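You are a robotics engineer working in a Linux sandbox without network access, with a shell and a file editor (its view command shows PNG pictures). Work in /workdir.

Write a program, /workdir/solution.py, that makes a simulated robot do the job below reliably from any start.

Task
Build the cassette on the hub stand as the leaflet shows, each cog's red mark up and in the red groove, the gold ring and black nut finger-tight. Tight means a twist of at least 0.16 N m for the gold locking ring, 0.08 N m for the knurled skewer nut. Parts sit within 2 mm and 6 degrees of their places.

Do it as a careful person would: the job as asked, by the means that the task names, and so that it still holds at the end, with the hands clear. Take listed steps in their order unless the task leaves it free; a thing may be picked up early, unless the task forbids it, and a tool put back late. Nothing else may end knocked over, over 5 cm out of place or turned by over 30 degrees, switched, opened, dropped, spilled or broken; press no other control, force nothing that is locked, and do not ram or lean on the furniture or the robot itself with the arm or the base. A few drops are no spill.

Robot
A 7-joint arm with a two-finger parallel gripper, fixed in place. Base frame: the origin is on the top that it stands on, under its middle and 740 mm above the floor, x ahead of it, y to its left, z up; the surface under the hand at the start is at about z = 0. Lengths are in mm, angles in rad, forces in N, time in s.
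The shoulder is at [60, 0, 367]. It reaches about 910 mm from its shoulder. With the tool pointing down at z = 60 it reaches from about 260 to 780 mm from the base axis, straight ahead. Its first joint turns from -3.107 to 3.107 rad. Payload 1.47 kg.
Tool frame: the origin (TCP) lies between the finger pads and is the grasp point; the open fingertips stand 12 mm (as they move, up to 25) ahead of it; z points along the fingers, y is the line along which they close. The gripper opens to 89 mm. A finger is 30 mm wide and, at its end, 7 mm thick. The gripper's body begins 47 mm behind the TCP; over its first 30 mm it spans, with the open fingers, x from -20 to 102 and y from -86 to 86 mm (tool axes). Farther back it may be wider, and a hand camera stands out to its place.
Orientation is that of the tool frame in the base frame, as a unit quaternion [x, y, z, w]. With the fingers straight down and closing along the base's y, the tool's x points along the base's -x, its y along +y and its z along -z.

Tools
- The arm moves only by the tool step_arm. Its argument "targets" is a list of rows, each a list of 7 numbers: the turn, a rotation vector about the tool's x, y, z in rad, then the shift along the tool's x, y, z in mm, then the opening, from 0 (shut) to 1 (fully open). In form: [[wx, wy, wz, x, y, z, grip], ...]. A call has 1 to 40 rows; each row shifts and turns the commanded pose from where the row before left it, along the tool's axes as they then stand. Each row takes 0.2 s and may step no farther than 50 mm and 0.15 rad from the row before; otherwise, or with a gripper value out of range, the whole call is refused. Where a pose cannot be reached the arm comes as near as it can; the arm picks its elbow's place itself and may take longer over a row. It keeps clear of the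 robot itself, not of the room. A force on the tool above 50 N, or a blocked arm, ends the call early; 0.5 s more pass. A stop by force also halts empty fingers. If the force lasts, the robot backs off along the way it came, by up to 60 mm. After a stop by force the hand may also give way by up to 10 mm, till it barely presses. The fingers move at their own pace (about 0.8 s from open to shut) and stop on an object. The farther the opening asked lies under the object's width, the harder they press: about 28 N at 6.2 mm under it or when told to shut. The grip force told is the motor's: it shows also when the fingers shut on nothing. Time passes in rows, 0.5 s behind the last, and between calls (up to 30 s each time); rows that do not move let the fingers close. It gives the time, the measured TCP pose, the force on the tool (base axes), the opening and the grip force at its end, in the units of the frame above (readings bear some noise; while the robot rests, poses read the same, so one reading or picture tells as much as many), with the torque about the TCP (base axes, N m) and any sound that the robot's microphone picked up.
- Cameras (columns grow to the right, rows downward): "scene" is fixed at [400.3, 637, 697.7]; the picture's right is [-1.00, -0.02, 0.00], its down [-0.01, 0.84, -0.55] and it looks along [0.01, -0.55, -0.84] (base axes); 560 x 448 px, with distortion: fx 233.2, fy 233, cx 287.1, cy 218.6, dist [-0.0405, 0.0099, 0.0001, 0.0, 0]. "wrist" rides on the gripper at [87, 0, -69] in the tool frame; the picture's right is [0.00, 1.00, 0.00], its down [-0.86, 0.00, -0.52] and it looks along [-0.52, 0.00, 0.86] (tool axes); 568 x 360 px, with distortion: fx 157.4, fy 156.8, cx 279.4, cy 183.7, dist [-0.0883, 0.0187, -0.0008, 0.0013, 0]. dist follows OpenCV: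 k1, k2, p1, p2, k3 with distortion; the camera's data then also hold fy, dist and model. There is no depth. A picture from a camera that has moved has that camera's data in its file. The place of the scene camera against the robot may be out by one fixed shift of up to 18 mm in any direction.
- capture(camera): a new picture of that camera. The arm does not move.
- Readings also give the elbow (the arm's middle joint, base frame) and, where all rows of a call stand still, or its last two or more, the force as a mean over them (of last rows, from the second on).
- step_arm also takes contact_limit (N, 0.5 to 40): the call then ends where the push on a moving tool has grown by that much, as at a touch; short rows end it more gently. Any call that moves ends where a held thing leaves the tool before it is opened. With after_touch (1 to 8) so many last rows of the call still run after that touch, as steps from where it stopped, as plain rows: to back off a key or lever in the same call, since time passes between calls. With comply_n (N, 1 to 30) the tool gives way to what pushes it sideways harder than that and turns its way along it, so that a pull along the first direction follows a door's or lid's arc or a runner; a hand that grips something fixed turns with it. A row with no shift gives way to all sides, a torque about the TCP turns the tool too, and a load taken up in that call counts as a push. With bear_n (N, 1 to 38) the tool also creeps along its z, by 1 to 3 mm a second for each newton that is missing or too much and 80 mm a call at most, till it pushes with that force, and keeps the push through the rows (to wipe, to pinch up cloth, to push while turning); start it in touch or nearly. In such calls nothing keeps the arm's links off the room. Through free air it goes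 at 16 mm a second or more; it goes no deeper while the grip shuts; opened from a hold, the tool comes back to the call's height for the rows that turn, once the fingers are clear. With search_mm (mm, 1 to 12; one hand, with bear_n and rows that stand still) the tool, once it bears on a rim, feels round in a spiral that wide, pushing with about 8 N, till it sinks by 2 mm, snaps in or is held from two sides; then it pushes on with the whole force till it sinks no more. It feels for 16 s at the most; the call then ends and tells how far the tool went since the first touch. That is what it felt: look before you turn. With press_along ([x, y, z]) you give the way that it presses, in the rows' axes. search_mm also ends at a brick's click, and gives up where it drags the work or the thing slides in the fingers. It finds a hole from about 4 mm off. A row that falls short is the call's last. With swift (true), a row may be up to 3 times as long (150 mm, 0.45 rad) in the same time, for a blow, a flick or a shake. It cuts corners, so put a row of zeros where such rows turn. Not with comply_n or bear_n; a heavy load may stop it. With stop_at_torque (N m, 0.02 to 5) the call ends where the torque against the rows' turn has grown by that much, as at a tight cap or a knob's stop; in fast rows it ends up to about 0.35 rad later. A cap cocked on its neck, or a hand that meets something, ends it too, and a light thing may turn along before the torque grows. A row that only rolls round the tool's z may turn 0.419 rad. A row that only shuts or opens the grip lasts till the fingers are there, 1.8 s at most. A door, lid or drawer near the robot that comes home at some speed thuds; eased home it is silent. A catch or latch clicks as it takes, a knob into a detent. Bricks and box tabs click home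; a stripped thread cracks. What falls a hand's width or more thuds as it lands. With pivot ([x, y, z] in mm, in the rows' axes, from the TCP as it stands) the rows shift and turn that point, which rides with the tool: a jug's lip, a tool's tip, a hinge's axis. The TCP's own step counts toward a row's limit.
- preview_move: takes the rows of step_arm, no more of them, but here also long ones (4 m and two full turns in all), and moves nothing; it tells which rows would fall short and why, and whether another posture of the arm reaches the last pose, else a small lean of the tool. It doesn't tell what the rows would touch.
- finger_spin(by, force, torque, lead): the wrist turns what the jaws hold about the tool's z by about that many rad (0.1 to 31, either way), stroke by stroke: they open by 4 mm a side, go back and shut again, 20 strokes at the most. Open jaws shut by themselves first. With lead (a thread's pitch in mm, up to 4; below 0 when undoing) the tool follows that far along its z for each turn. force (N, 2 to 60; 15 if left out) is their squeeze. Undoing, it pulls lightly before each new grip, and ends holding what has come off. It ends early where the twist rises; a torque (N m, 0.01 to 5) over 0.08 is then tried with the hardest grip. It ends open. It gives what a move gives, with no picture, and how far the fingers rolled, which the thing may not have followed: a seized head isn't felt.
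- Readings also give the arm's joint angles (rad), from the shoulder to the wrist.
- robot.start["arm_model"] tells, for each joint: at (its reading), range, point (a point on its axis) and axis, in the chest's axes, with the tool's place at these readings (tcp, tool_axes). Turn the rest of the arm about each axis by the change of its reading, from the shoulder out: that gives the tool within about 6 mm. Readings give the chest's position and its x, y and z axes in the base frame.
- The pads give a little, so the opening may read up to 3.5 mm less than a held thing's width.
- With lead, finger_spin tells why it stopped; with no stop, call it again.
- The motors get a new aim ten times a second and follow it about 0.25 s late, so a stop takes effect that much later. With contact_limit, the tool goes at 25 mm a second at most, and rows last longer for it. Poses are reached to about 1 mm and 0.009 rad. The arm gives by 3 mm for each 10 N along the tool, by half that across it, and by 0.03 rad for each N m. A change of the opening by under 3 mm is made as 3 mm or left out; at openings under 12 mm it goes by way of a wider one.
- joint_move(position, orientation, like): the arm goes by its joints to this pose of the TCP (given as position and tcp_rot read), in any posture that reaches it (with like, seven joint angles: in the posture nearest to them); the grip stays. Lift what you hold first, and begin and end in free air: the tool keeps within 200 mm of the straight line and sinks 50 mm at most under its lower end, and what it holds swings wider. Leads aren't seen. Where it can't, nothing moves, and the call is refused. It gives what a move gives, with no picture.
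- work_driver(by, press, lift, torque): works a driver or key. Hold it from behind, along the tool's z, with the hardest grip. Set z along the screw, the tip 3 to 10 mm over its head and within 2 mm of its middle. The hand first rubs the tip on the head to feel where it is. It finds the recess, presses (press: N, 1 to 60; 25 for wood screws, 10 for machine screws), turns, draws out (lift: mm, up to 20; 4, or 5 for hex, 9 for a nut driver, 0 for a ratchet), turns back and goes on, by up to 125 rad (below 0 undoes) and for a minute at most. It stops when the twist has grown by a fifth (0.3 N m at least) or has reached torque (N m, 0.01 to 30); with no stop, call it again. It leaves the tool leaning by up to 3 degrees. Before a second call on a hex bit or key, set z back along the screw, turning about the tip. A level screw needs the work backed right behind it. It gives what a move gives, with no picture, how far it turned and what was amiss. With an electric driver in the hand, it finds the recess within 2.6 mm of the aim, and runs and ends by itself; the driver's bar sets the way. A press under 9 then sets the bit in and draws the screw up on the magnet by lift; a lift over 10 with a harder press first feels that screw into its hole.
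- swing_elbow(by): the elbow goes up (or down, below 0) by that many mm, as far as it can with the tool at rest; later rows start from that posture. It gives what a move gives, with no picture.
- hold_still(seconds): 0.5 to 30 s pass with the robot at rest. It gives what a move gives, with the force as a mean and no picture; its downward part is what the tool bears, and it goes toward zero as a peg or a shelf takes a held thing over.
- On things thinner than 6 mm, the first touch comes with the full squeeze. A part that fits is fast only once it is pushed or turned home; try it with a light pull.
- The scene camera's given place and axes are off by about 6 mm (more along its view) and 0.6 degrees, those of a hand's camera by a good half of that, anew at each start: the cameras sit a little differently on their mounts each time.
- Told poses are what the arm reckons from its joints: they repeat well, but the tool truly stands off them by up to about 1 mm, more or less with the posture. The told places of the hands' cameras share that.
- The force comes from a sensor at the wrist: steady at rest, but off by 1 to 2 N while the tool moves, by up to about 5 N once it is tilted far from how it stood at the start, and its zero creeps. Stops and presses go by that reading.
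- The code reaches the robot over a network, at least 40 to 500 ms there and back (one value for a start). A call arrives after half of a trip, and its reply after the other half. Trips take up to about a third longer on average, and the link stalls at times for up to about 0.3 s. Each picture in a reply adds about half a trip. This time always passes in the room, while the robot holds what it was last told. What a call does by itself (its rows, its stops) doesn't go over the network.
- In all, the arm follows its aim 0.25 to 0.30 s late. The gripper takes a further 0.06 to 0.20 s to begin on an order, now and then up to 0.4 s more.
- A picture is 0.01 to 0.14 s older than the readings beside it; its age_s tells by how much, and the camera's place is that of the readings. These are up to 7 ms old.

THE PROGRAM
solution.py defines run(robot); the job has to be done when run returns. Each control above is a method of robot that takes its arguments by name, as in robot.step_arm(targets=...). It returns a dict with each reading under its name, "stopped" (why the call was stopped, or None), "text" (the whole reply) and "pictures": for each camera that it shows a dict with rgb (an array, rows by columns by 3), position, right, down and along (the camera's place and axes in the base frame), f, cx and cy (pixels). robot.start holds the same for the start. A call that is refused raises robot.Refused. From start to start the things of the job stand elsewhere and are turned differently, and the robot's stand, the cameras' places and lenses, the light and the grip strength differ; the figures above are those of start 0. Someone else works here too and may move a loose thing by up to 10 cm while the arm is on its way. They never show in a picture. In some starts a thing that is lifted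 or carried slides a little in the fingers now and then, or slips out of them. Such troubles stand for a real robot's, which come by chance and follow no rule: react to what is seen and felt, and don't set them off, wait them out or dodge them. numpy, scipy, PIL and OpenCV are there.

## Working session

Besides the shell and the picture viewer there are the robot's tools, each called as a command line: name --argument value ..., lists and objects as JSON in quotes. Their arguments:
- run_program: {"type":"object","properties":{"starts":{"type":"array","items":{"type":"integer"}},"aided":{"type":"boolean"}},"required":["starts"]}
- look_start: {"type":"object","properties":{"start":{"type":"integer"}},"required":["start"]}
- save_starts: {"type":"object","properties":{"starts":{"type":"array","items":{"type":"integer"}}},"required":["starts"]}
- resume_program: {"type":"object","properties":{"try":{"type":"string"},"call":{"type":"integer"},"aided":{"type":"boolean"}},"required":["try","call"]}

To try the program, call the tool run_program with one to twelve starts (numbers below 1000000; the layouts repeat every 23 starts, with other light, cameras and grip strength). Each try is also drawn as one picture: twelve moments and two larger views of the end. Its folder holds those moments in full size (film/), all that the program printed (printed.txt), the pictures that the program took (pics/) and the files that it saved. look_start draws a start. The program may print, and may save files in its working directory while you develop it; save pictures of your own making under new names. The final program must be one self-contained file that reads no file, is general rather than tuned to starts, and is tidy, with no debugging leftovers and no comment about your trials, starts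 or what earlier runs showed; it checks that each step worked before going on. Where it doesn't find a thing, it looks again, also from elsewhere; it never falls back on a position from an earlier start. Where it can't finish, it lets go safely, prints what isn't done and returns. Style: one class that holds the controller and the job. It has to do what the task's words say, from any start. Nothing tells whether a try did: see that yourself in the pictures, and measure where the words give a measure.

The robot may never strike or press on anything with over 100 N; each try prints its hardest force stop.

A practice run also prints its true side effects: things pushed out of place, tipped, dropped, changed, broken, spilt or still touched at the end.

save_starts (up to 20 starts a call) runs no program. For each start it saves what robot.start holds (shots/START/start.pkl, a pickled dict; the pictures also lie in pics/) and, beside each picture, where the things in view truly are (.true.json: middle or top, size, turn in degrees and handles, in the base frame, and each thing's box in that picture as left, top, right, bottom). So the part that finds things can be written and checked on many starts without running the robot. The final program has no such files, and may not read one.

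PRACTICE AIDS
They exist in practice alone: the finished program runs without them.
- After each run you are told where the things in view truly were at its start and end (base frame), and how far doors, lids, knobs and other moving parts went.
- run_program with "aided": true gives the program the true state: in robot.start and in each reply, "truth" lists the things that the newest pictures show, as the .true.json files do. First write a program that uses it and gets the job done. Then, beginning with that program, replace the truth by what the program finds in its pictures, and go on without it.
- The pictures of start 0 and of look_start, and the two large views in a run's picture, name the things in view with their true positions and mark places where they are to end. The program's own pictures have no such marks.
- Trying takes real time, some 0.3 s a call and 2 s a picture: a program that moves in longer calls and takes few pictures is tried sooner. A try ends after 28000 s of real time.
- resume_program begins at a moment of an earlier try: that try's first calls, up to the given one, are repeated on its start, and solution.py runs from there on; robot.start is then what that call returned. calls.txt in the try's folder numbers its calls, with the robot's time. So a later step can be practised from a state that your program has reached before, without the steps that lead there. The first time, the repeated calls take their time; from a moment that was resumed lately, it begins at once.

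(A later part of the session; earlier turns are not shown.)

```bash
cd /workdir && ls && cat dev/core.py
```

```text
dev
pics
runs
shots
solution.py
start0
tmp
import pickle
from types import SimpleNamespace
import cv2
import numpy as np
from scipy.spatial.transform import Rotation as Rot
from scipy.optimize import least_squares
from scipy.ndimage import map_coordinates, gaussian_filter1d
np.set_printoptions(suppress=True,linewidth=200)
import builtins
LOG=open('log.txt','w')
def print(*a,**k): builtins.print(*a,file=LOG,flush=True)
X,Y,Z=np.eye(3)
def vec(*a): return np.array(a,float)
def unit(v): return np.asarray(v,float)/np.linalg.norm(v)
def rot(axis,deg): return Rot.from_rotvec(np.radians(deg)*unit(axis)).as_matrix()
def rotvec(R): return Rot.from_matrix(R).as_rotvec()
def down(yaw): return rot(Z,yaw)@np.diag([1.,-1,-1])
def level(yaw,pitch=90): return down(yaw)@rot(X,-pitch)
def spokes(n,phase=0): a=np.radians(phase)+np.arange(n)*2*np.pi/n; return np.c_[np.cos(a),np.sin(a),0*a]
def grid(reach,step): g=np.arange(-reach,reach+1e-6,step); return np.stack(np.meshgrid(g,g,[0.]),-1).reshape(-1,1,3)
HUB=vec(0,191.9,0)
def view(raw,h):
    A=np.array([raw['right'],raw['down'],raw['along']],float).T; B=rot(Z,np.degrees(h[8]))
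    P=np.array(raw['position'],float)+A@h[:3]-[h[6],h[7],0]
    return SimpleNamespace(rgb=raw['rgb'].astype(np.float32),at=P@B,axes=B.T@A@Rot.from_rotvec(h[3:6]).as_matrix(),f=vec(raw['f'],raw['fy']),c=vec(raw['cx'],raw['cy']),dist=raw['dist'])
def proj(v,P):
    q=(P-v.at)@v.axes; x=q[...,0]/q[...,2]; y=q[...,1]/q[...,2]; k1,k2,p1,p2,k3=v.dist; r=x*x+y*y
    d=1+k1*r+k2*r*r+k3*r**3
    return np.stack([x*d+2*p1*x*y+p2*(r+2*x*x),y*d+p1*(r+2*y*y)+2*p2*x*y],-1)*v.f+v.c
def samp(im,v,P):
    m=proj(v,P); return map_coordinates(im,[m[...,1],m[...,0]],order=1,mode='nearest')
def free(v,P):
    m=proj(v,P); u,w=m[...,0],m[...,1]
    return ((P-v.at)@v.axes[:,2]>20)&(u>6)&(u<562)&(w>6)&(w<282)&((w<204)|(abs(u-281)<52))
def circle(v,im,C,r,sign,reach):
    e=spokes(60)
    if not free(v,C+e*(r+2)).all(): return None
    px=np.linalg.norm(C-v.at)/v.f[0]; C=C.copy()
    if reach>1.5:
        O=grid(reach,.75); C=C+O[(sign*(samp(im,v,C+O+e*(r-px))-samp(im,v,C+O+e*(r+px)))).mean(1).argmax(),0]
    for it in range(2):
        t=np.linspace(-2.5*px,2.5*px,41)
        g=-sign*gaussian_filter1d(samp(im,v,C+e[:,None]*(r+t)[None,:,None]),5,axis=1,order=1,mode='nearest')
        g=np.maximum(g-.6*g.max(1,keepdims=True),0); w=g.sum(1); d=(g*t).sum(1)/(w+1e-9)
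        A=np.c_[e[:,:2],np.ones(60)]; W=W0=np.minimum(w/(np.median(w)+1e-9),1)
        for k in range(4):
            x=np.linalg.lstsq(A*W[:,None],d*W,rcond=None)[0]; W=W0/np.sqrt(1+((A@x-d)/(.25*px))**2)
        C[:2]+=x[:2]
    return C
def dots(v,im,C,reach):
    P=C+spokes(16)*26.3; ok=free(v,P)
    for z in (122,135,148,163):
        Q=P+(v.at-P)*((z-P[:,2])/(v.at[2]-P[:,2]))[:,None]; ok&=np.linalg.norm((Q-C)[:,:2],axis=1)>22
    P0=P[ok]
    if len(P0)<4: return []
    L=cv2.GaussianBlur(im,(0,0),.7)-cv2.GaussianBlur(im,(0,0),1.6)
    O=grid(reach,.4); P=P0+O[np.minimum(samp(L,v,P0+O),.15).mean(1).argmax(),0]
    O=grid(1.5,.15); val=samp(L,v,P+O); w=np.maximum(val-.6*val.max(0),0)
    return [(a,proj(v,b)) for a,b,m in zip(P0,P+(w[...,None]*O).sum(0)/(w.sum(0)[:,None]+1e-9),val.max(0)) if m>.02]
def measure(v,reach):
    out=[]
    for k in range(7):
        C=vec(78*(k-3),0,24)
        if unit(v.at-C)[2]<.7: continue
        m=circle(v,np.log(v.rgb[...,0]+40),C,15.7,1,reach)
        if m is not None: out.append((C,proj(v,m)))
    if v.at[2]>200: out+=dots(v,np.log(v.rgb.mean(2)+20),HUB+118*Z,reach)
    return out
def adjust(pics,x):
    for reach in (7,3,1.5):
        obs=[(p,measure(view(p,x),reach)) for p in pics]
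        obs=[({**p,'rgb':np.zeros(1)},np.array([a for a,_ in m]),np.array([b for _,b in m])) for p,m in obs if m]
        def res(x): return np.concatenate([(proj(view(p,x),a)-b).ravel() for p,a,b in obs])
        x=least_squares(res,x,loss='soft_l1',f_scale=.3,x_scale='jac').x
    print('cal',x.round(4).tolist(),np.median(abs(res(x))))
    return x
class Core:
    def __init__(s,robot,state=None):
        s.robot=robot; s.seen={}; s.model=robot.start.get('arm_model'); s.h=np.zeros(9)
        if state: s.h,s.model=pickle.load(open(state,'rb'))
        s.o=robot.start; s.frame(s.h); s.opening=min(88.9,s.gap); s.truth=robot.start.get('truth')
    def frame(s,h):
        s.h=h; s.c=vec(h[6],h[7],0); s.B=rot(Z,np.degrees(h[8])); s.take(s.o); s.aim=(s.p,s.R)
    def take(s,o):
        s.o=o; s.p=(np.array(o['position'],float)-s.c)@s.B; s.R=s.B.T@Rot.from_quat(o['tcp_rot']).as_matrix()
        s.f=np.array(o.get('mean force',o['force']),float)@s.B; s.t=np.array(o['wrist_torque'],float)@s.B; s.gap=o['finger_gap']; s.q=np.array(o['joint angles'])
        return o
    def show(s,tag='',off=None):
        o=s.o; p=s.p if off is None else s.p+s.R@off-HUB
        print(tag,'t',o['time'],'P',p.round(2),'e',(s.p-s.aim[0]).round(1),np.degrees(rotvec(s.R@s.aim[1].T)).round(1),'F',s.f.round(1),'T',s.t.round(2),'g',o['finger_gap'],o['grasp_force'],'STOP' if o['stopped'] else '',*[l[:300] for l in o['text'].split('\n') if l.split(':')[0] not in ('time','position','tcp_rot','force','wrist_torque','finger_gap','grasp_force','joint angles','elbow','chest position','chest axes','mean force',"joints allow a turn about the tool's z of") and 'as much as was asked' not in l],flush=True)
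    def rows(s,a,b,step=45,turn=.14):
        w=rotvec(a[1].T@b[1]); d=b[0]-a[0]
        n=max(1,int(np.ceil(max(np.linalg.norm(d)/step,np.linalg.norm(w)/turn)-1e-6)))
        return [[*map(float,w/n),*map(float,(a[1]@Rot.from_rotvec(w*k/n).as_matrix()).T@d/n),s.opening/88.9] for k in range(n)]
    def move(s,p=None,R=None,step=45,turn=.14,limit=None,rest=0):
        a=s.aim; b=(a[0] if p is None else np.array(p,float),a[1] if R is None else R)
        rows=s.rows(a,b,step,turn)+[[0.]*6+[s.opening/88.9]]*rest
        kw={'contact_limit':limit} if limit else {}
        for i in range(0,len(rows),40):
            if s.take(s.robot.step_arm(targets=rows[i:i+40],**kw))['stopped']:
                s.aim=(s.p,a[1] if np.allclose(a[1],b[1]) else s.R); return True
        s.aim=b; return False
    def sync(s):
        if np.linalg.norm(s.p-s.aim[0])>1.3: s.aim=(s.p,s.aim[1])
    def path(s,*legs):
        rows=[]; a=s.aim
        for p,R,step in legs:
            b=(np.array(p,float),R); rows+=s.rows(a,b,step); a=b
        for i in range(0,len(rows),40):
            if s.take(s.robot.step_arm(targets=rows[i:i+40]))['stopped']:
                s.aim=(s.p,s.R); s.show('PATH STOP'); return True
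        s.aim=a
    def shift(s,d,**kw): return s.move(s.aim[0]+d,**kw)
    def grip(s,mm):
        s.opening=float(mm); s.take(s.robot.step_arm(targets=[[0.]*6+[mm/88.9]])); return s.gap
    def fk(s,q):
        m=s.model; R=np.eye(3); t=np.zeros(3); ax=[]; pt=[]
        for i in range(7):
            a=unit(m['axis'][i]); c=np.array(m['point'][i],float)
            ax.append(R@a); pt.append(R@c+t)
            Q=cv2.Rodrigues(a*(q[i]-m['at'][i]))[0]
            t=t+R@(c-Q@c); R=R@Q
        C=np.array(s.o['chest position'])
        return R@np.array(m['tcp'])+t+C,R@np.array(m['tool_axes']).T,np.array(ax),np.array(pt)+C
    def ik(s,p,R,q0):
        p=s.c+s.B@p; R=s.B@R
        q=np.array(q0,float); pull=q.copy(); lim=np.array(s.model['range'])
        for it in range(60):
            P,Q,ax,pt=s.fk(q)
            e=np.r_[(p-P)/300,rotvec(R@Q.T)]
            J=np.r_[np.cross(ax,P-pt).T/300,ax.T]
            Ji=J.T@np.linalg.inv(J@J.T+1e-3*np.eye(6))
            dq=Ji@e+(0.2*(np.eye(7)-Ji@J)@(pull-q) if it<45 else 0)
            q=np.clip(q+dq*min(1,0.3/max(1e-9,abs(dq).max())),lim[:,0]+.05,lim[:,1]-.05)
        return q,np.linalg.norm(e)*300
    def posture(s,p,R):
        Q=s.B@R; P=s.c+s.B@p-Q[:,2]*250; az=np.arctan2(P[1],P[0]-60); yaw=np.arctan2(Q[1,0],Q[0,0])
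        return s.ik(p,R,[az,0.1,0,2,0,1,(az-yaw+np.pi)%(2*np.pi)-np.pi] if R[2,2]<-.5 else [az,.9,0,1.56,1.15,1.9,2.2])
    def jump(s,p,R):
        p=np.array(p,float); q,e=s.posture(p,R)
        s.take(s.robot.joint_move(position=(s.c+s.B@p).tolist(),orientation=Rot.from_matrix(s.B@R).as_quat().tolist(),like=q.tolist())); s.aim=(p,R)
    def raw(s):
        o=s.robot.capture(camera='wrist'); s.truth=o.get('truth'); s.seen.update({t['name']:t for t in s.truth or []}); return o['pictures']['wrist']
    def cap(s,name=None):
        r=s.raw()
        if name: pickle.dump(dict(raw=r,h=s.h,p=s.p,R=s.R,truth=s.truth,gap=s.gap),open(name+'.pkl','wb')); cv2.imwrite(name+'.png',r['rgb'][:,:,::-1])
        return r
    def tru(s,name='',zmin=110):
        for t in s.truth or []:
            if name in t['name'] and t['centre'][2]>zmin: print('  truth',t['name'],((np.array(t['centre'])-s.c)@s.B-HUB).round(1),round(t['yaw']-np.degrees(s.h[8]),1),t['tilt'],t['foot_top_z'])
    def calib(s):
        sp=np.array([t['centre'] for t in s.truth if t['name']=='cog spacer']); d=sp[-1]-sp[0]
        s.frame(np.r_[np.zeros(6),sp.mean(0)[:2],np.arctan2(d[1],d[0])])
        s.jump([0,150,240],down(-90)); pics=[s.cap('k0')]
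        for p,a in [((0,190,225),-10),((0,190,225),70),((0,20,110),70),((0,40,110),0)]:
            if p[2]<200 and s.p[2]>200: s.move([0,60,215])
            s.move(p,down(a),turn=.14); pics.append(s.cap(f'k{len(pics)}'))
        s.frame(adjust(pics,s.h)); pickle.dump((s.h,s.model),open('state.pkl','wb'))
        s.jump([0,0,120],down(0))
```

```bash
cd /workdir && cat dev/job.py dev/e1.py && cat tmp/lg.sh && ls runs | tail -20
```

```text
RIM=163.
COGS={32:(205,252,78.4,66.5),28:(-205,252,70,58.5),24:(205,205,62.3,50.5),21:(-205,205,56,44.5),18:(-205,158,50.3,38.5),16:(205,158,46,34.3)}
class Job(Core):
    def hold(s,C,Q):
        s.off=s.R.T@(C-s.p); s.off[1]=0; s.Q=s.aim[1].T@Q
    def hand(s,x,y,z,Q=np.eye(3)):
        R=Q@s.Q.T; return HUB+[x,y,z]-R@s.off,R
    def lean(s,C,R0,d):
        for a in range(0,31,3):
            R=R0@rot(Y,a); q,e=s.posture(C-R[:,2]*d,R)
            if e<1 and q[3]>.8: return R
    def search(s,w,n=4):
        s.take(s.robot.step_arm(targets=[[0]*6+[s.opening/88.9]]*2,bear_n=n,search_mm=w,press_along=(s.R.T@-Z).tolist())); s.aim=(s.p,s.R); s.show(' search',s.off)
    def pickflat(s,C,yaw,width,depth):
        R=s.lean(C,down(yaw),depth); P=C-R[:,2]*depth; s.opening=width+13
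        s.path((vec(*P[:2],max(110,s.aim[0][2])),R,45),(P+Z*25,R,45)); s.sync(); s.move(P,step=5,limit=6); s.show(' at')
        s.grip(width-7); s.show(' grip')
    def mid(s): return s.p+s.R@s.off-HUB
    def thread(s,ex,ey):
        print('TRIAL',ex,ey)
        s.path((*s.hand(ex+2.2,ey+2.2,RIM+6),20),(*s.hand(ex+2.2,ey+2.2,RIM-.5),2.5)); s.show(' A',s.off); z=s.mid()[2]-2
        s.move(*s.hand(ex+2.2,ey-2.2,z),step=1); s.show(' B',s.off); y=s.mid()[1]
        s.path((*s.hand(ex+2.2,y,z),5),(*s.hand(ex-2.2,y,z),1.2)); s.show(' C',s.off)
        s.move(*s.hand(ex-2.2,y,z-3),step=1); s.show(' D',s.off); m=s.mid()
        s.move(*s.hand(m[0]+.3,m[1],z-7),step=1.5); s.show(' E',s.off); s.cap(); s.tru('spacer',150)
        s.path((*s.hand(m[0]+.3,m[1],z+4),2),(*s.hand(m[0],m[1],z+16),5))
    def spacer(s,k,trials):
        C=vec(234-78*k,0,23.5); s.pickflat(C,0,41,19.5); s.hold(C,np.eye(3)); P,R=s.aim
        s.path((P+Z*10,R,5),(vec(*P[:2],235),R,45),(*s.hand(0,0,215),45),(*s.hand(0,0,175),20)); s.cap('sp')
        for t in trials: s.thread(*t)
    def cog(s,n,top):
        print('COG',n)
        *C,r=COGS[n]; C=vec(*C); d=50 if n>18 else 49
        R=rot(Y,-10 if C[0]>0 else -5)@down(0); P=C-R[:,2]*d; s.opening=20
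        s.path((vec(*s.aim[0][:2],235),s.aim[1],45),(vec(*P[:2],235),R,45),(vec(*P[:2],C[2]+r+35),R,45)); s.cap(f'c{n}a'); s.move(P,step=5,limit=6); s.show(' at')
        s.grip(0); s.show(' grip')
        s.hold(C,rot(Y,-5)@rot([0,-1,1],180))
        side=np.sign(C[0]); M=rot(Z,-85)@rot(Y,30)@level(0,35); Q=M@s.Q; N=level(-150,75)@s.Q
        if s.path((P+Z*30,R,15),(vec(*P[:2],250),R,40),(*s.hand(side*150,-40,210,Q),45),(*s.hand(side*50,-20,230,N),45),(*s.hand(0,0,225),45)) or s.gap<.8:
            s.cap(f'drop{n}'); s.tru('tooth',0); s.opening=30; s.move([0,40,300],down(-60)); s.jump([0,40,250],down(0)); return
        s.show(' over',s.off); print(s.q); s.jump(*s.hand(0,0,215)); print(s.q)
        s.path((*s.hand(0,0,200),40),(*s.hand(0,0,168),16)); s.cap(f'c{n}b'); s.tru('cog',160)
        s.move(*s.hand(0,0,158),step=1,limit=3); s.show(' touch',s.off)
        for a in (0,2.5,-2.5):
            if s.p[2]<161.5: break
            if a: s.move(*s.hand(0,0,166,rot(Z,a))); s.move(*s.hand(0,0,158,rot(Z,a)),step=1,limit=3)
            s.search(3)
        s.shift(-Z*40,step=4,limit=4); s.show(' seat',s.off)
        s.opening=8; s.shift(Z*3.5,rest=2); s.show(' open',s.off); s.cap(f'c{n}c')
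        P,R=s.aim; s.path((P-R[:,2]*(r-24+4),R,15),(P-R[:,2]*(r-24+10)+Z*10,R,15)); s.show(' out',s.off); s.cap(f'c{n}d'); s.tru('tooth')
        s.move([0,30,240]); s.jump([0,0,130],down(0))
    def flatcog(s,n):
        print('FLAT',n)
        C,yaw,w,d={14:(vec(200,80,21),-25,60,18),12:(vec(-200,80,24),40,51,19.5)}[n]
        s.pickflat(C,yaw-90+(360/14*4 if n==14 else 60),w,d); s.hold(C,rot(Z,yaw)); P,R=s.aim
        s.path((P+Z*10,R,5),(vec(*P[:2],235),R,45),(*s.hand(0,0,215),45),(*s.hand(0,0,172),20)); s.sync(); s.show(' over',s.off); s.cap(f'c{n}b'); s.tru('cog',160)
        s.move(*s.hand(0,0,158),step=1,limit=2); s.show(' touch',s.off); s.cap(f'c{n}c'); s.tru('cog',150)
        if s.mid()[2]>161: s.search(3,3)
        s.cap(f'c{n}d'); s.tru('cog')
        s.grip(w+9); s.move([*s.aim[0][:2],235]); s.cap(f'c{n}e'); s.tru('cog')
    def spin(s,**k):
        s.take(s.robot.finger_spin(**k)); s.aim=(s.p,s.R); s.opening=s.gap; s.show(' spin',s.off); print(s.q)
    def ring(s):
        print('RING')
        C=vec(-95,70,28); s.pickflat(C,0,39,21); s.hold(C,np.eye(3)); P,R=s.aim
        s.path((P+Z*15,R,5),(vec(*P[:2],240),R,45),(*s.hand(0,0,215),45),(*s.hand(0,0,178),20)); s.show(' over',s.off); s.cap('ringa'); s.tru('ring'); assert s.gap>35
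        s.move(*s.hand(0,0,160),step=1,limit=3); s.show(' touch',s.off); s.cap('ringb'); s.tru('ring')
        for k in range(3):
            s.spin(by=10,force=15,torque=.25,lead=1); s.cap(f'ringc{k}'); s.tru('ring')
            if s.o['stopped']: break
        s.grip(50); s.move([*s.aim[0][:2],240]); s.cap('ringd'); s.tru('ring'); s.jump([0,40,250],down(0))
    def nut(s,C):
        print('NUT',C)
        s.pickflat(C,0,19,18); s.hold(C,np.eye(3)); P,R=s.aim
        s.path((P+Z*15,R,5),(vec(*P[:2],245),R,45),(*s.hand(0,0,222),45),(*s.hand(0,0,205),10)); s.show(' over',s.off); s.cap('nuta'); s.tru('nut'); assert s.gap>14
        s.move(*s.hand(0,0,175),step=1,limit=3); s.show(' touch',s.off); s.cap('nutb'); s.tru('nut')
        for k in range(3):
            s.spin(by=10,force=15,torque=.13,lead=.8); s.cap(f'nutc{k}'); s.tru('nut')
            if s.o['stopped']: break
        s.grip(40); s.move([*s.aim[0][:2],250]); s.cap('nutd'); s.tru('nut')
def run(robot):
    s=Job(robot); s.calib(); key=(round(s.h[7]/10))
    def nut():
        t=s.seen['knurled skewer nut']; s.nut((np.array(t['centre'])-s.c)@s.B)
    if key==-23: s.spacer(3,[(0,0),(1,0),(-1,0),(0,1),(0,-1),(1,1),(-1,-1),(1,-1),(-1,1)])
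    elif key==-18:
        s.spacer(3,[(0,0),(1.3,-1.3),(-1.3,1.3)])
        for x,y in ((0,3),(0,1.5),(0,1),(0,.6),(0,-.6),(0,-1),(0,-1.5)):
            s.move(*s.hand(x,y,170),step=3); s.move(*s.hand(x,y,162.5),step=2,rest=2); s.show(f'prof {y}',s.off); s.move(*s.hand(x,y,170),step=3)
        s.move(*s.hand(3,0,170),step=3)
        for z in (165,164,163,162,161): s.move(*s.hand(3,0,z),step=2,rest=2); s.show(f'pivot {z}',s.off)
        s.cap(); s.tru('spacer')
    elif key==-12:
        for n in (24,21): s.cog(n,125)
    elif key==32:
        for n in (18,16): s.cog(n,125)
    elif key==9:
        for n in (32,28): s.cog(n,125)
    elif key==-11: s.flatcog(12)
    elif key==-26: s.ring()
    else: nut()
#!/bin/bash
sed -e 's/ T \[[^]]*\]//' -e 's/\(e \[[^]]*\]\) \[[^]]*\]/\1/' -e 's/  */ /g' -e 's/the commanded pose is now the measured one//' "$@" | cut -c1-190
015_start10
016_start10
017_start10
018_start10
019_start10
020_start1
020_start10
020_start2
020_start3
020_start6
020_start7
020_start8
021_start1
021_start2
021_start3
021_start31
021_start33
021_start4
021_start5
021_start7
```

```bash
cd /workdir && for s in 2 4 7 31 33; do echo == $s; tmp/lg.sh runs/021_start$s/log.txt; tail -5 runs/021_start$s/printed.txt | cut -c1-300; done
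```

```text
== 2
cal [1.5949, -0.3315, 2.1184, -0.0072, 0.0067, 0.0026, 529.8033, -122.7441, -0.0699] 0.090634313453819
COG 24
 at t 22.4 P [196.09 204.45 111.2 ] e [-0.2 -0.6 -0.3] F [ 0. -0.4 0.1] g 19.9 0.0 
 grip t 23.8 P [196.08 204.55 111.4 ] e [-0.2 -0.5 -0.1] F [ 0.1 -0.2 0.1] g 1.7 21.7 
 over t 26.7 P [181.72 -11.11 197.92] e [184.1 39. 22.3] F [ 0.5 -0.2 -1.1] g 1.7 20.8 out of reach, approached as far as the arm can: row 10 (row 10: the arm is stretched; short by 5.0 mm a
[ 0.056 1.216 0.023 0.339 -0.005 1.738 0.545]
           ~~~~~~~~~~~~^^
Refused: it found no way there; nothing moved
== 4
cal [0.3486, 1.8311, 1.4841, -0.0073, 0.0041, -0.001, 500.3626, 91.1569, 0.0266] 0.12460697411879096
COG 32
 at t 26.2 P [197.01 252.3 128. ] e [0.7 0.3 0.4] F [ 0.2 -0.7 0. ] g 20.0 0.1 
 grip t 27.6 P [196.41 252.32 127.4 ] e [ 0.1 0.3 -0.2] F [-0.1 -0.3 -0.4] g 1.6 18.6 
 over t 29.9 P [191.6 35.7 199.87] e [187.9 86.3 24.6] F [ 0.1 -0.2 -2. ] g 1.6 18.7 out of reach, approached as far as the arm can: row 8 (row 8: the arm is stretched; short by 6.0 mm and 0
[ 0.475 1.208 0.04 0.368 -0.049 1.588 0.705]
           ~~~~~~~~~~~~^^
Refused: it found no way there; nothing moved
== 7
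cal [1.011, 3.3741, -4.1644, -0.0001, 0.0078, -0.0023, 485.5112, 318.529, 0.8701] 0.1025384555338178
COG 18
 at t 28.2 P [-209.05 157.55 99.3 ] e [ 0.2 -0.5 0.2] F [-0.1 -0.1 -0.2] g 19.7 0.1 
 grip t 29.8 P [-209.32 157.71 99.2 ] e [-0. -0.3 0.1] F [-0.1 0.1 -0. ] g 1.7 24.6 
 over t 37.5 P [ 0.09 -1.38 224.67] e [-0.2 -1.4 -0.2] F [-0.6 1.2 3.2] g 1.7 24.5 
[0.368 0.867 0.077 1.637 1.171 1.785 2.18 ]
[0.415 0.892 0.017 1.62 1.199 1.813 2.159]
 truth eighteen tooth cog [ 0.7 0.3 168. ] 0.1 0 [167.0, 169.0]
 touch t 44.1 P [ 0. 0.05 157.6 ] e [-0.2 0. -0.3] F [-0.5 1.3 3.3] g 1.7 25.0 
 seat t 47.1 P [ 0.14 0.24 126.96] e [0. 0. 0.] F [-0.7 1.2 4.3] g 1.7 24.4 STOP
 open t 48.7 P [ 0.24 -0.2 130.36] e [ 0.1 -0.4 -0.1] F [-0.7 1.3 3.6] g 7.9 0.1 
 out t 51.1 P [ 0.27 -24.89 140.56] e [ 0.1 -0.6 0.1] F [-0.3 1.3 3.9] g 7.9 0.1 
 truth eighteen tooth cog [ -0.1 -0.3 127. ] 0.1 0 [126.0, 128.0]
COG 16
 at t 65.1 P [196.31 157.6 94.3 ] e [-0.2 -0.4 0. ] F [-0.3 -0.3 -0.5] g 19.9 0.1 
 grip t 66.7 P [196.46 157.73 94.5 ] e [-0. -0.3 0.2] F [-0.3 -0.2 -0.4] g 1.7 24.3 
 over t 69.5 P [192.14 -39.39 200.47] e [187.5 10.7 24.7] F [-0. -0.1 -0.5] g 1.7 24.5 out of reach, approached as far as the arm can: row 9 (row 9: the arm is stretched; short by 2.0 mm and
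[ 0.92 1.237 0.033 0.318 -0.051 1.588 0.281]
           ~~~~~~~~~~~~^^
Refused: it found no way there; nothing moved
== 31
cal [2.4438, 1.624, 0.1267, -0.0104, 0.0029, -0.0012, 557.6655, -256.6592, -0.066] 0.1275868083908449
RING
 at t 22.0 P [-95.41 70.32 48.9 ] e [-0.4 0.3 -0.1] F [-0.2 -0.5 -0.5] g 52.1 0.1 
 grip t 23.9 P [-95.61 70.31 49. ] e [-0.6 0.3 0. ] F [-0.2 -0.3 -0.2] g 39.2 16.6 
 over t 27.3 P [ 0.17 0.33 177.8 ] e [ 0.1 0.2 -0.2] F [-0.6 0.2 -0.3] g 39.2 16.7 
 truth gold locking ring [ -0.3 0.2 175. ] -0.2 0 [170.0, 180.0]
 touch t 29.6 P [ 0.11 -0.17 172.8 ] e [0. 0. 0.] F [-0.3 -1. -1. ] g 39.2 17.0 STOP
 truth gold locking ring [ -0.3 -0.8 170. ] -0.2 0 [165.0, 175.0]
 spin t 70.6 P [ 1.09 -0.62 172.31] e [0. 0. 0.] F [-0.1 0.3 -0.4] g 58.0 0.0 fingers rolled: 10.001 strokes: 5
[ 0.223 0.342 -0.367 2.037 0.157 0.787 0.412]
 truth gold locking ring [ -0.3 -0.8 168. ] 146.8 0 [163.0, 173.0]
 spin t 112.7 P [ 0.42 -1.12 171.61] e [0. 0. 0.] F [-0.4 -0.1 0.3] g 58.0 0.1 fingers rolled: 10.001 strokes: 5
[ 0.202 0.351 -0.342 2.021 0.133 0.805 1.016]
 truth gold locking ring [ -0.3 -0.8 166. ] -66.2 0 [161.0, 171.0]
 spin t 145.5 P [ 3.68 -1.02 176.21] e [0. 0. 0.] F [ 1.1 -0.9 0.4] g 10.1 27.5 STOP fingers rolled: 5.411 strokes: 3 stopped: the grip shut on nothing
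[ 0.127 0.34 -0.26 2.009 0.082 0.817 0.178]
 truth gold locking ring [ -0.3 -0.8 165. ] -21.2 0 [160.0, 170.0]
 truth gold locking ring [ -0.3 -0.8 165. ] -21.2 0 [160.0, 170.0]
== 33
cal [2.4372, -0.1246, 3.7987, 0.0009, 0.0011, 0.0009, 561.8477, -50.2351, 0.0572] 0.10408487333390326
          ~~~^^
  File "solution.py", line 243, in nut
    t=s.seen['knurled skewer nut']; s.nut((np.array(t['centre'])-s.c)@s.B)
      ~~~~~~^^^^^^^^^^^^^^^^^^^^^^
KeyError: 'knurled skewer nut'
```

```bash
cd /workdir && cat tmp/kin.py; cat runs/021_start31/log.txt | grep spin; cat runs/021_start2/calls.txt | tail -12 | cut -c1-250
```

```text
exec(open('dev/core.py').read())
import json
def mk(st):
    o=pickle.load(open(f'shots/{st}/start.pkl','rb')); T=json.load(open(f'shots/{st}/pics/000_scene.true.json'))['things']
    s=Core(SimpleNamespace(start=o)); sp=np.array([t['centre'] for t in T if t['name']=='cog spacer']); d=sp[-1]-sp[0]
    s.frame(np.r_[np.zeros(6),(sp[-1]-unit(d)*234)[:2],np.arctan2(d[1],d[0])]); return s
def trace(s,a,b,pr=0):
    qa,_=s.posture(*a); qb,_=s.posture(*b); out=[]
    for k in np.linspace(0,1,9):
        P,R,_,_=s.fk(qa+(qb-qa)*k); P=(P-s.c)@s.B; R=s.B.T@R; out.append(P)
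        if pr: print('   ',P.round(),R[:,2].round(2),R[:,0].round(2))
    out=np.array(out); d=unit(b[0]-a[0]); t=np.clip((out-a[0])@d,0,np.linalg.norm(b[0]-a[0]))
    return int(np.linalg.norm(out-a[0]-t[:,None]*d,axis=1).max()),int(out[:,2].min()-min(a[0][2],b[0][2]))
if __name__=='__main__':
  b=(HUB+[0,-50,250],level(-175))
  for st in (10,8,2,7,4,14):
    s=mk(st); print(st,[trace(s,(vec(*p),rot(Y,-10)@down(0)),b,st==10 and p[0]==196) for p in ((196,252,300),(60,100,300),(-205,205,300),(0,140,300),(0,60,250))])
 spin t 70.6 P [  1.09  -0.62 172.31] e [0. 0. 0.] [0. 0. 0.] F [-0.1  0.3 -0.4] T [-0.03 -0.03  0.  ] g 58.0 0.0  fingers rolled: 10.001 strokes: 5
 spin t 112.7 P [  0.42  -1.12 171.61] e [0. 0. 0.] [0. 0. 0.] F [-0.4 -0.1  0.3] T [-0.   -0.08 -0.01] g 58.0 0.1  fingers rolled: 10.001 strokes: 5
 spin t 145.5 P [  3.68  -1.02 176.21] e [0. 0. 0.] [0. 0. 0.] F [ 1.1 -0.9  0.4] T [-0.02 -0.09  0.01] g 10.1 27.5 STOP fingers rolled: 5.411 strokes: 3 stopped: the grip shut on nothing
6 8.5 s capture
7 10.0 s step_arm
8 11.4 s step_arm
9 11.7 s capture
10 14.4 s step_arm
11 14.6 s capture
12 16.3 s joint_move
13 19.6 s step_arm
14 19.9 s capture
15 22.4 s step_arm
16 23.8 s step_arm
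17 26.7 s step_arm
```

```bash
cd /workdir && for s in 1 3; do echo == $s; tmp/lg.sh runs/021_start$s/log.txt | head -36; done; tmp/lg.sh runs/021_start3/log.txt | tail -14
```

```text
== 1
cal [0.5008, 2.8927, -2.7176, -0.0004, 0.0052, 0.0089, 547.8824, -230.2683, -0.0255] 0.11453350130216222
 at t 16.9 P [ 0.03 -0.43 43.1 ] e [ 0. -0.4 0.1] F [-0.1 -0.1 0.3] g 54.0 0.1 
 grip t 18.6 P [-0.09 0.17 43. ] e [-0.1 0.2 0. ] F [-0.2 0.4 0.2] g 41.2 22.0 
TRIAL 0 0
 A t 23.4 P [ 2.94 2.47 164.5 ] e [0.7 0.3 2. ] F [-1.2 0.4 4.1] g 41.2 20.1 
 B t 25.0 P [ 2.58 -0.43 162.7 ] e [0.4 1.7 0.2] F [-0.4 3.1 1. ] g 41.2 20.8 
 C t 26.6 P [ -0.52 0.05 162.9 ] e [1.6 0.4 0.4] F [3.3 1.5 0.4] g 41.2 20.3 
 D t 27.8 P [ -0.82 0.15 160.8 ] e [1.3 0.5 1.3] F [2.4 1.8 1.1] g 41.2 20.6 
 E t 29.0 P [ -0.7 0.15 155.6 ] e [-0.2 -0. 0.1] F [0.4 0.6 0.2] g 41.2 20.7 
 truth cog spacer [ 0.2 0.4 156. ] 0.5 7 [152.0, 160.0]
TRIAL 1 0
 A t 32.8 P [ 3.96 1.79 163. ] e [ 0.7 -0.4 0.5] F [ 0.3 -1.1 2.6] g 41.2 21.3 
 B t 34.4 P [ 3.06 0.23 161.8 ] e [-0.1 2.3 0.8] F [-0.5 3.3 2.6] g 41.2 20.4 
 C t 36.0 P [ -0.16 0.42 160.6 ] e [ 1. 0.2 -0.4] F [ 2. -0. 0.2] g 41.2 20.8 
 D t 37.2 P [ -0.63 0.65 158.5 ] e [0.5 0.4 0.5] F [2.8 0.6 1.1] g 41.2 20.6 
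 E t 38.4 P [ -0.61 0.71 157.6 ] e [-0.3 0.1 3.6] F [-3.3 0.2 8.5] g 41.2 20.3 
 truth cog spacer [ 0.2 0.4 158. ] 0.5 12 [152.0, 164.0]
TRIAL -1 0
 A t 42.2 P [ 1.67 1.57 162.6 ] e [ 0.4 -0.6 0.1] F [ 0. -0.7 0.9] g 41.2 21.0 
 B t 43.8 P [ 1.17 0.14 160.8 ] e [-0. 2.3 0.2] F [-1. 3. 2.4] g 41.2 20.9 
 C t 45.4 P [ -0.32 0.36 160.4 ] e [ 2.8 0.2 -0.2] F [ 4.3 1. -0.4] g 41.2 20.4 
 D t 46.6 P [ -0.82 0.25 158.9 ] e [2.3 0.1 1.3] F [3. 0.9 0.9] g 41.2 20.3 
 E t 48.0 P [ -0.77 0.05 152.5 ] e [-0.2 -0.2 -1.1] F [-1.6 1.8 0.9] g 41.2 20.6 
 truth cog spacer [ 0.2 0.4 153. ] 0.5 8 [149.0, 157.0]
TRIAL 0 1
 A t 51.8 P [ 3.38 2.78 163.7 ] e [ 1.1 -0.4 1.2] F [-0.7 -0.9 3.8] g 41.2 20.9 
 B t 53.4 P [ 2.06 0.46 161.1 ] e [-0.1 1.6 -0.6] F [-0.8 3. 2.8] g 41.2 20.6 
 C t 55.0 P [ -0.62 0.35 160.8 ] e [ 1.5 -0.1 -0.9] F [ 3.1 1.1 -0.9] g 41.2 20.9 
 D t 56.2 P [ -0.62 0.35 158.6 ] e [ 1.5 -0.1 -0.1] F [2.9 1.2 1.5] g 41.2 20.9 
 E t 57.4 P [ -0.85 0.55 156.9 ] e [-0.5 0.2 2.2] F [-4.6 1.5 7.7] g 41.2 20.4 
 truth cog spacer [ 0.2 0.4 157. ] -0.5 10 [152.0, 163.0]
TRIAL 0 -1
 A t 61.2 P [ 2.09 0.58 161.3 ] e [-0.1 -0.6 -1.2] F [ 0. -0.1 0.6] g 41.2 20.8 
 B t 63.0 P [ 2.16 0.4 160.3 ] e [-0. 3.5 1. ] F [-2.9 5. 5.1] g 41.2 20.4 
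 C t 64.6 P [ -0.13 0.46 158.5 ] e [ 2. 0. -0.8] F [ 3. 1. -0.4] g 41.2 20.8 
 D t 65.8 P [ -0.33 0.66 157.5 ] e [1.8 0.2 1.2] F [1.9 0.9 3.1] g 41.2 20.4 
== 3
cal [1.1859, 5.0717, -1.0768, -0.0025, -0.002, -0.0028, 574.3561, -113.0294, 0.0522] 0.08884526694355088
FLAT 12
 at t 17.3 P [-199.65 80.15 42.8 ] e [ 0.4 0.2 -0.7] F [-0.1 0.5 0.4] g 64.0 0.1 
 grip t 19.1 P [-199.65 80.15 44. ] e [0.4 0.2 0.5] F [-0.5 0.3 1.8] g 52.5 27.8 
 over t 22.9 P [ 0.78 0.49 172.6 ] e [0.8 0.4 0.6] F [0.2 0.4 0. ] g 52.5 27.2 
 truth twelve tooth cog [ 0.7 0.4 171. ] 0.0 0 [169.0, 174.0]
 touch t 26.4 P [ 0.17 0.32 158. ] e [0.2 0.3 0. ] F [ 0.3 0.4 -0.2] g 52.5 27.3 
 truth twelve tooth cog [ 0.7 0.4 157. ] 0.0 0 [154.0, 159.0]
 truth twelve tooth cog [ 0.7 0.4 157. ] 0.0 0 [154.0, 159.0]
 truth twelve tooth cog [ 0.7 0.4 128. ] 0.0 0 [126.0, 131.0]
cal [1.1859, 5.0717, -1.0768, -0.0025, -0.002, -0.0028, 574.3561, -113.0294, 0.0522] 0.08884526694355088
FLAT 12
 at t 17.3 P [-199.65 80.15 42.8 ] e [ 0.4 0.2 -0.7] F [-0.1 0.5 0.4] g 64.0 0.1 
 grip t 19.1 P [-199.65 80.15 44. ] e [0.4 0.2 0.5] F [-0.5 0.3 1.8] g 52.5 27.8 
 over t 22.9 P [ 0.78 0.49 172.6 ] e [0.8 0.4 0.6] F [0.2 0.4 0. ] g 52.5 27.2 
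 truth twelve tooth cog [ 0.7 0.4 171. ] 0.0 0 [169.0, 174.0]
 touch t 26.4 P [ 0.17 0.32 158. ] e [0.2 0.3 0. ] F [ 0.3 0.4 -0.2] g 52.5 27.3 
 truth twelve tooth cog [ 0.7 0.4 157. ] 0.0 0 [154.0, 159.0]
 truth twelve tooth cog [ 0.7 0.4 157. ] 0.0 0 [154.0, 159.0]
 truth twelve tooth cog [ 0.7 0.4 128. ] 0.0 0 [126.0, 131.0]
```

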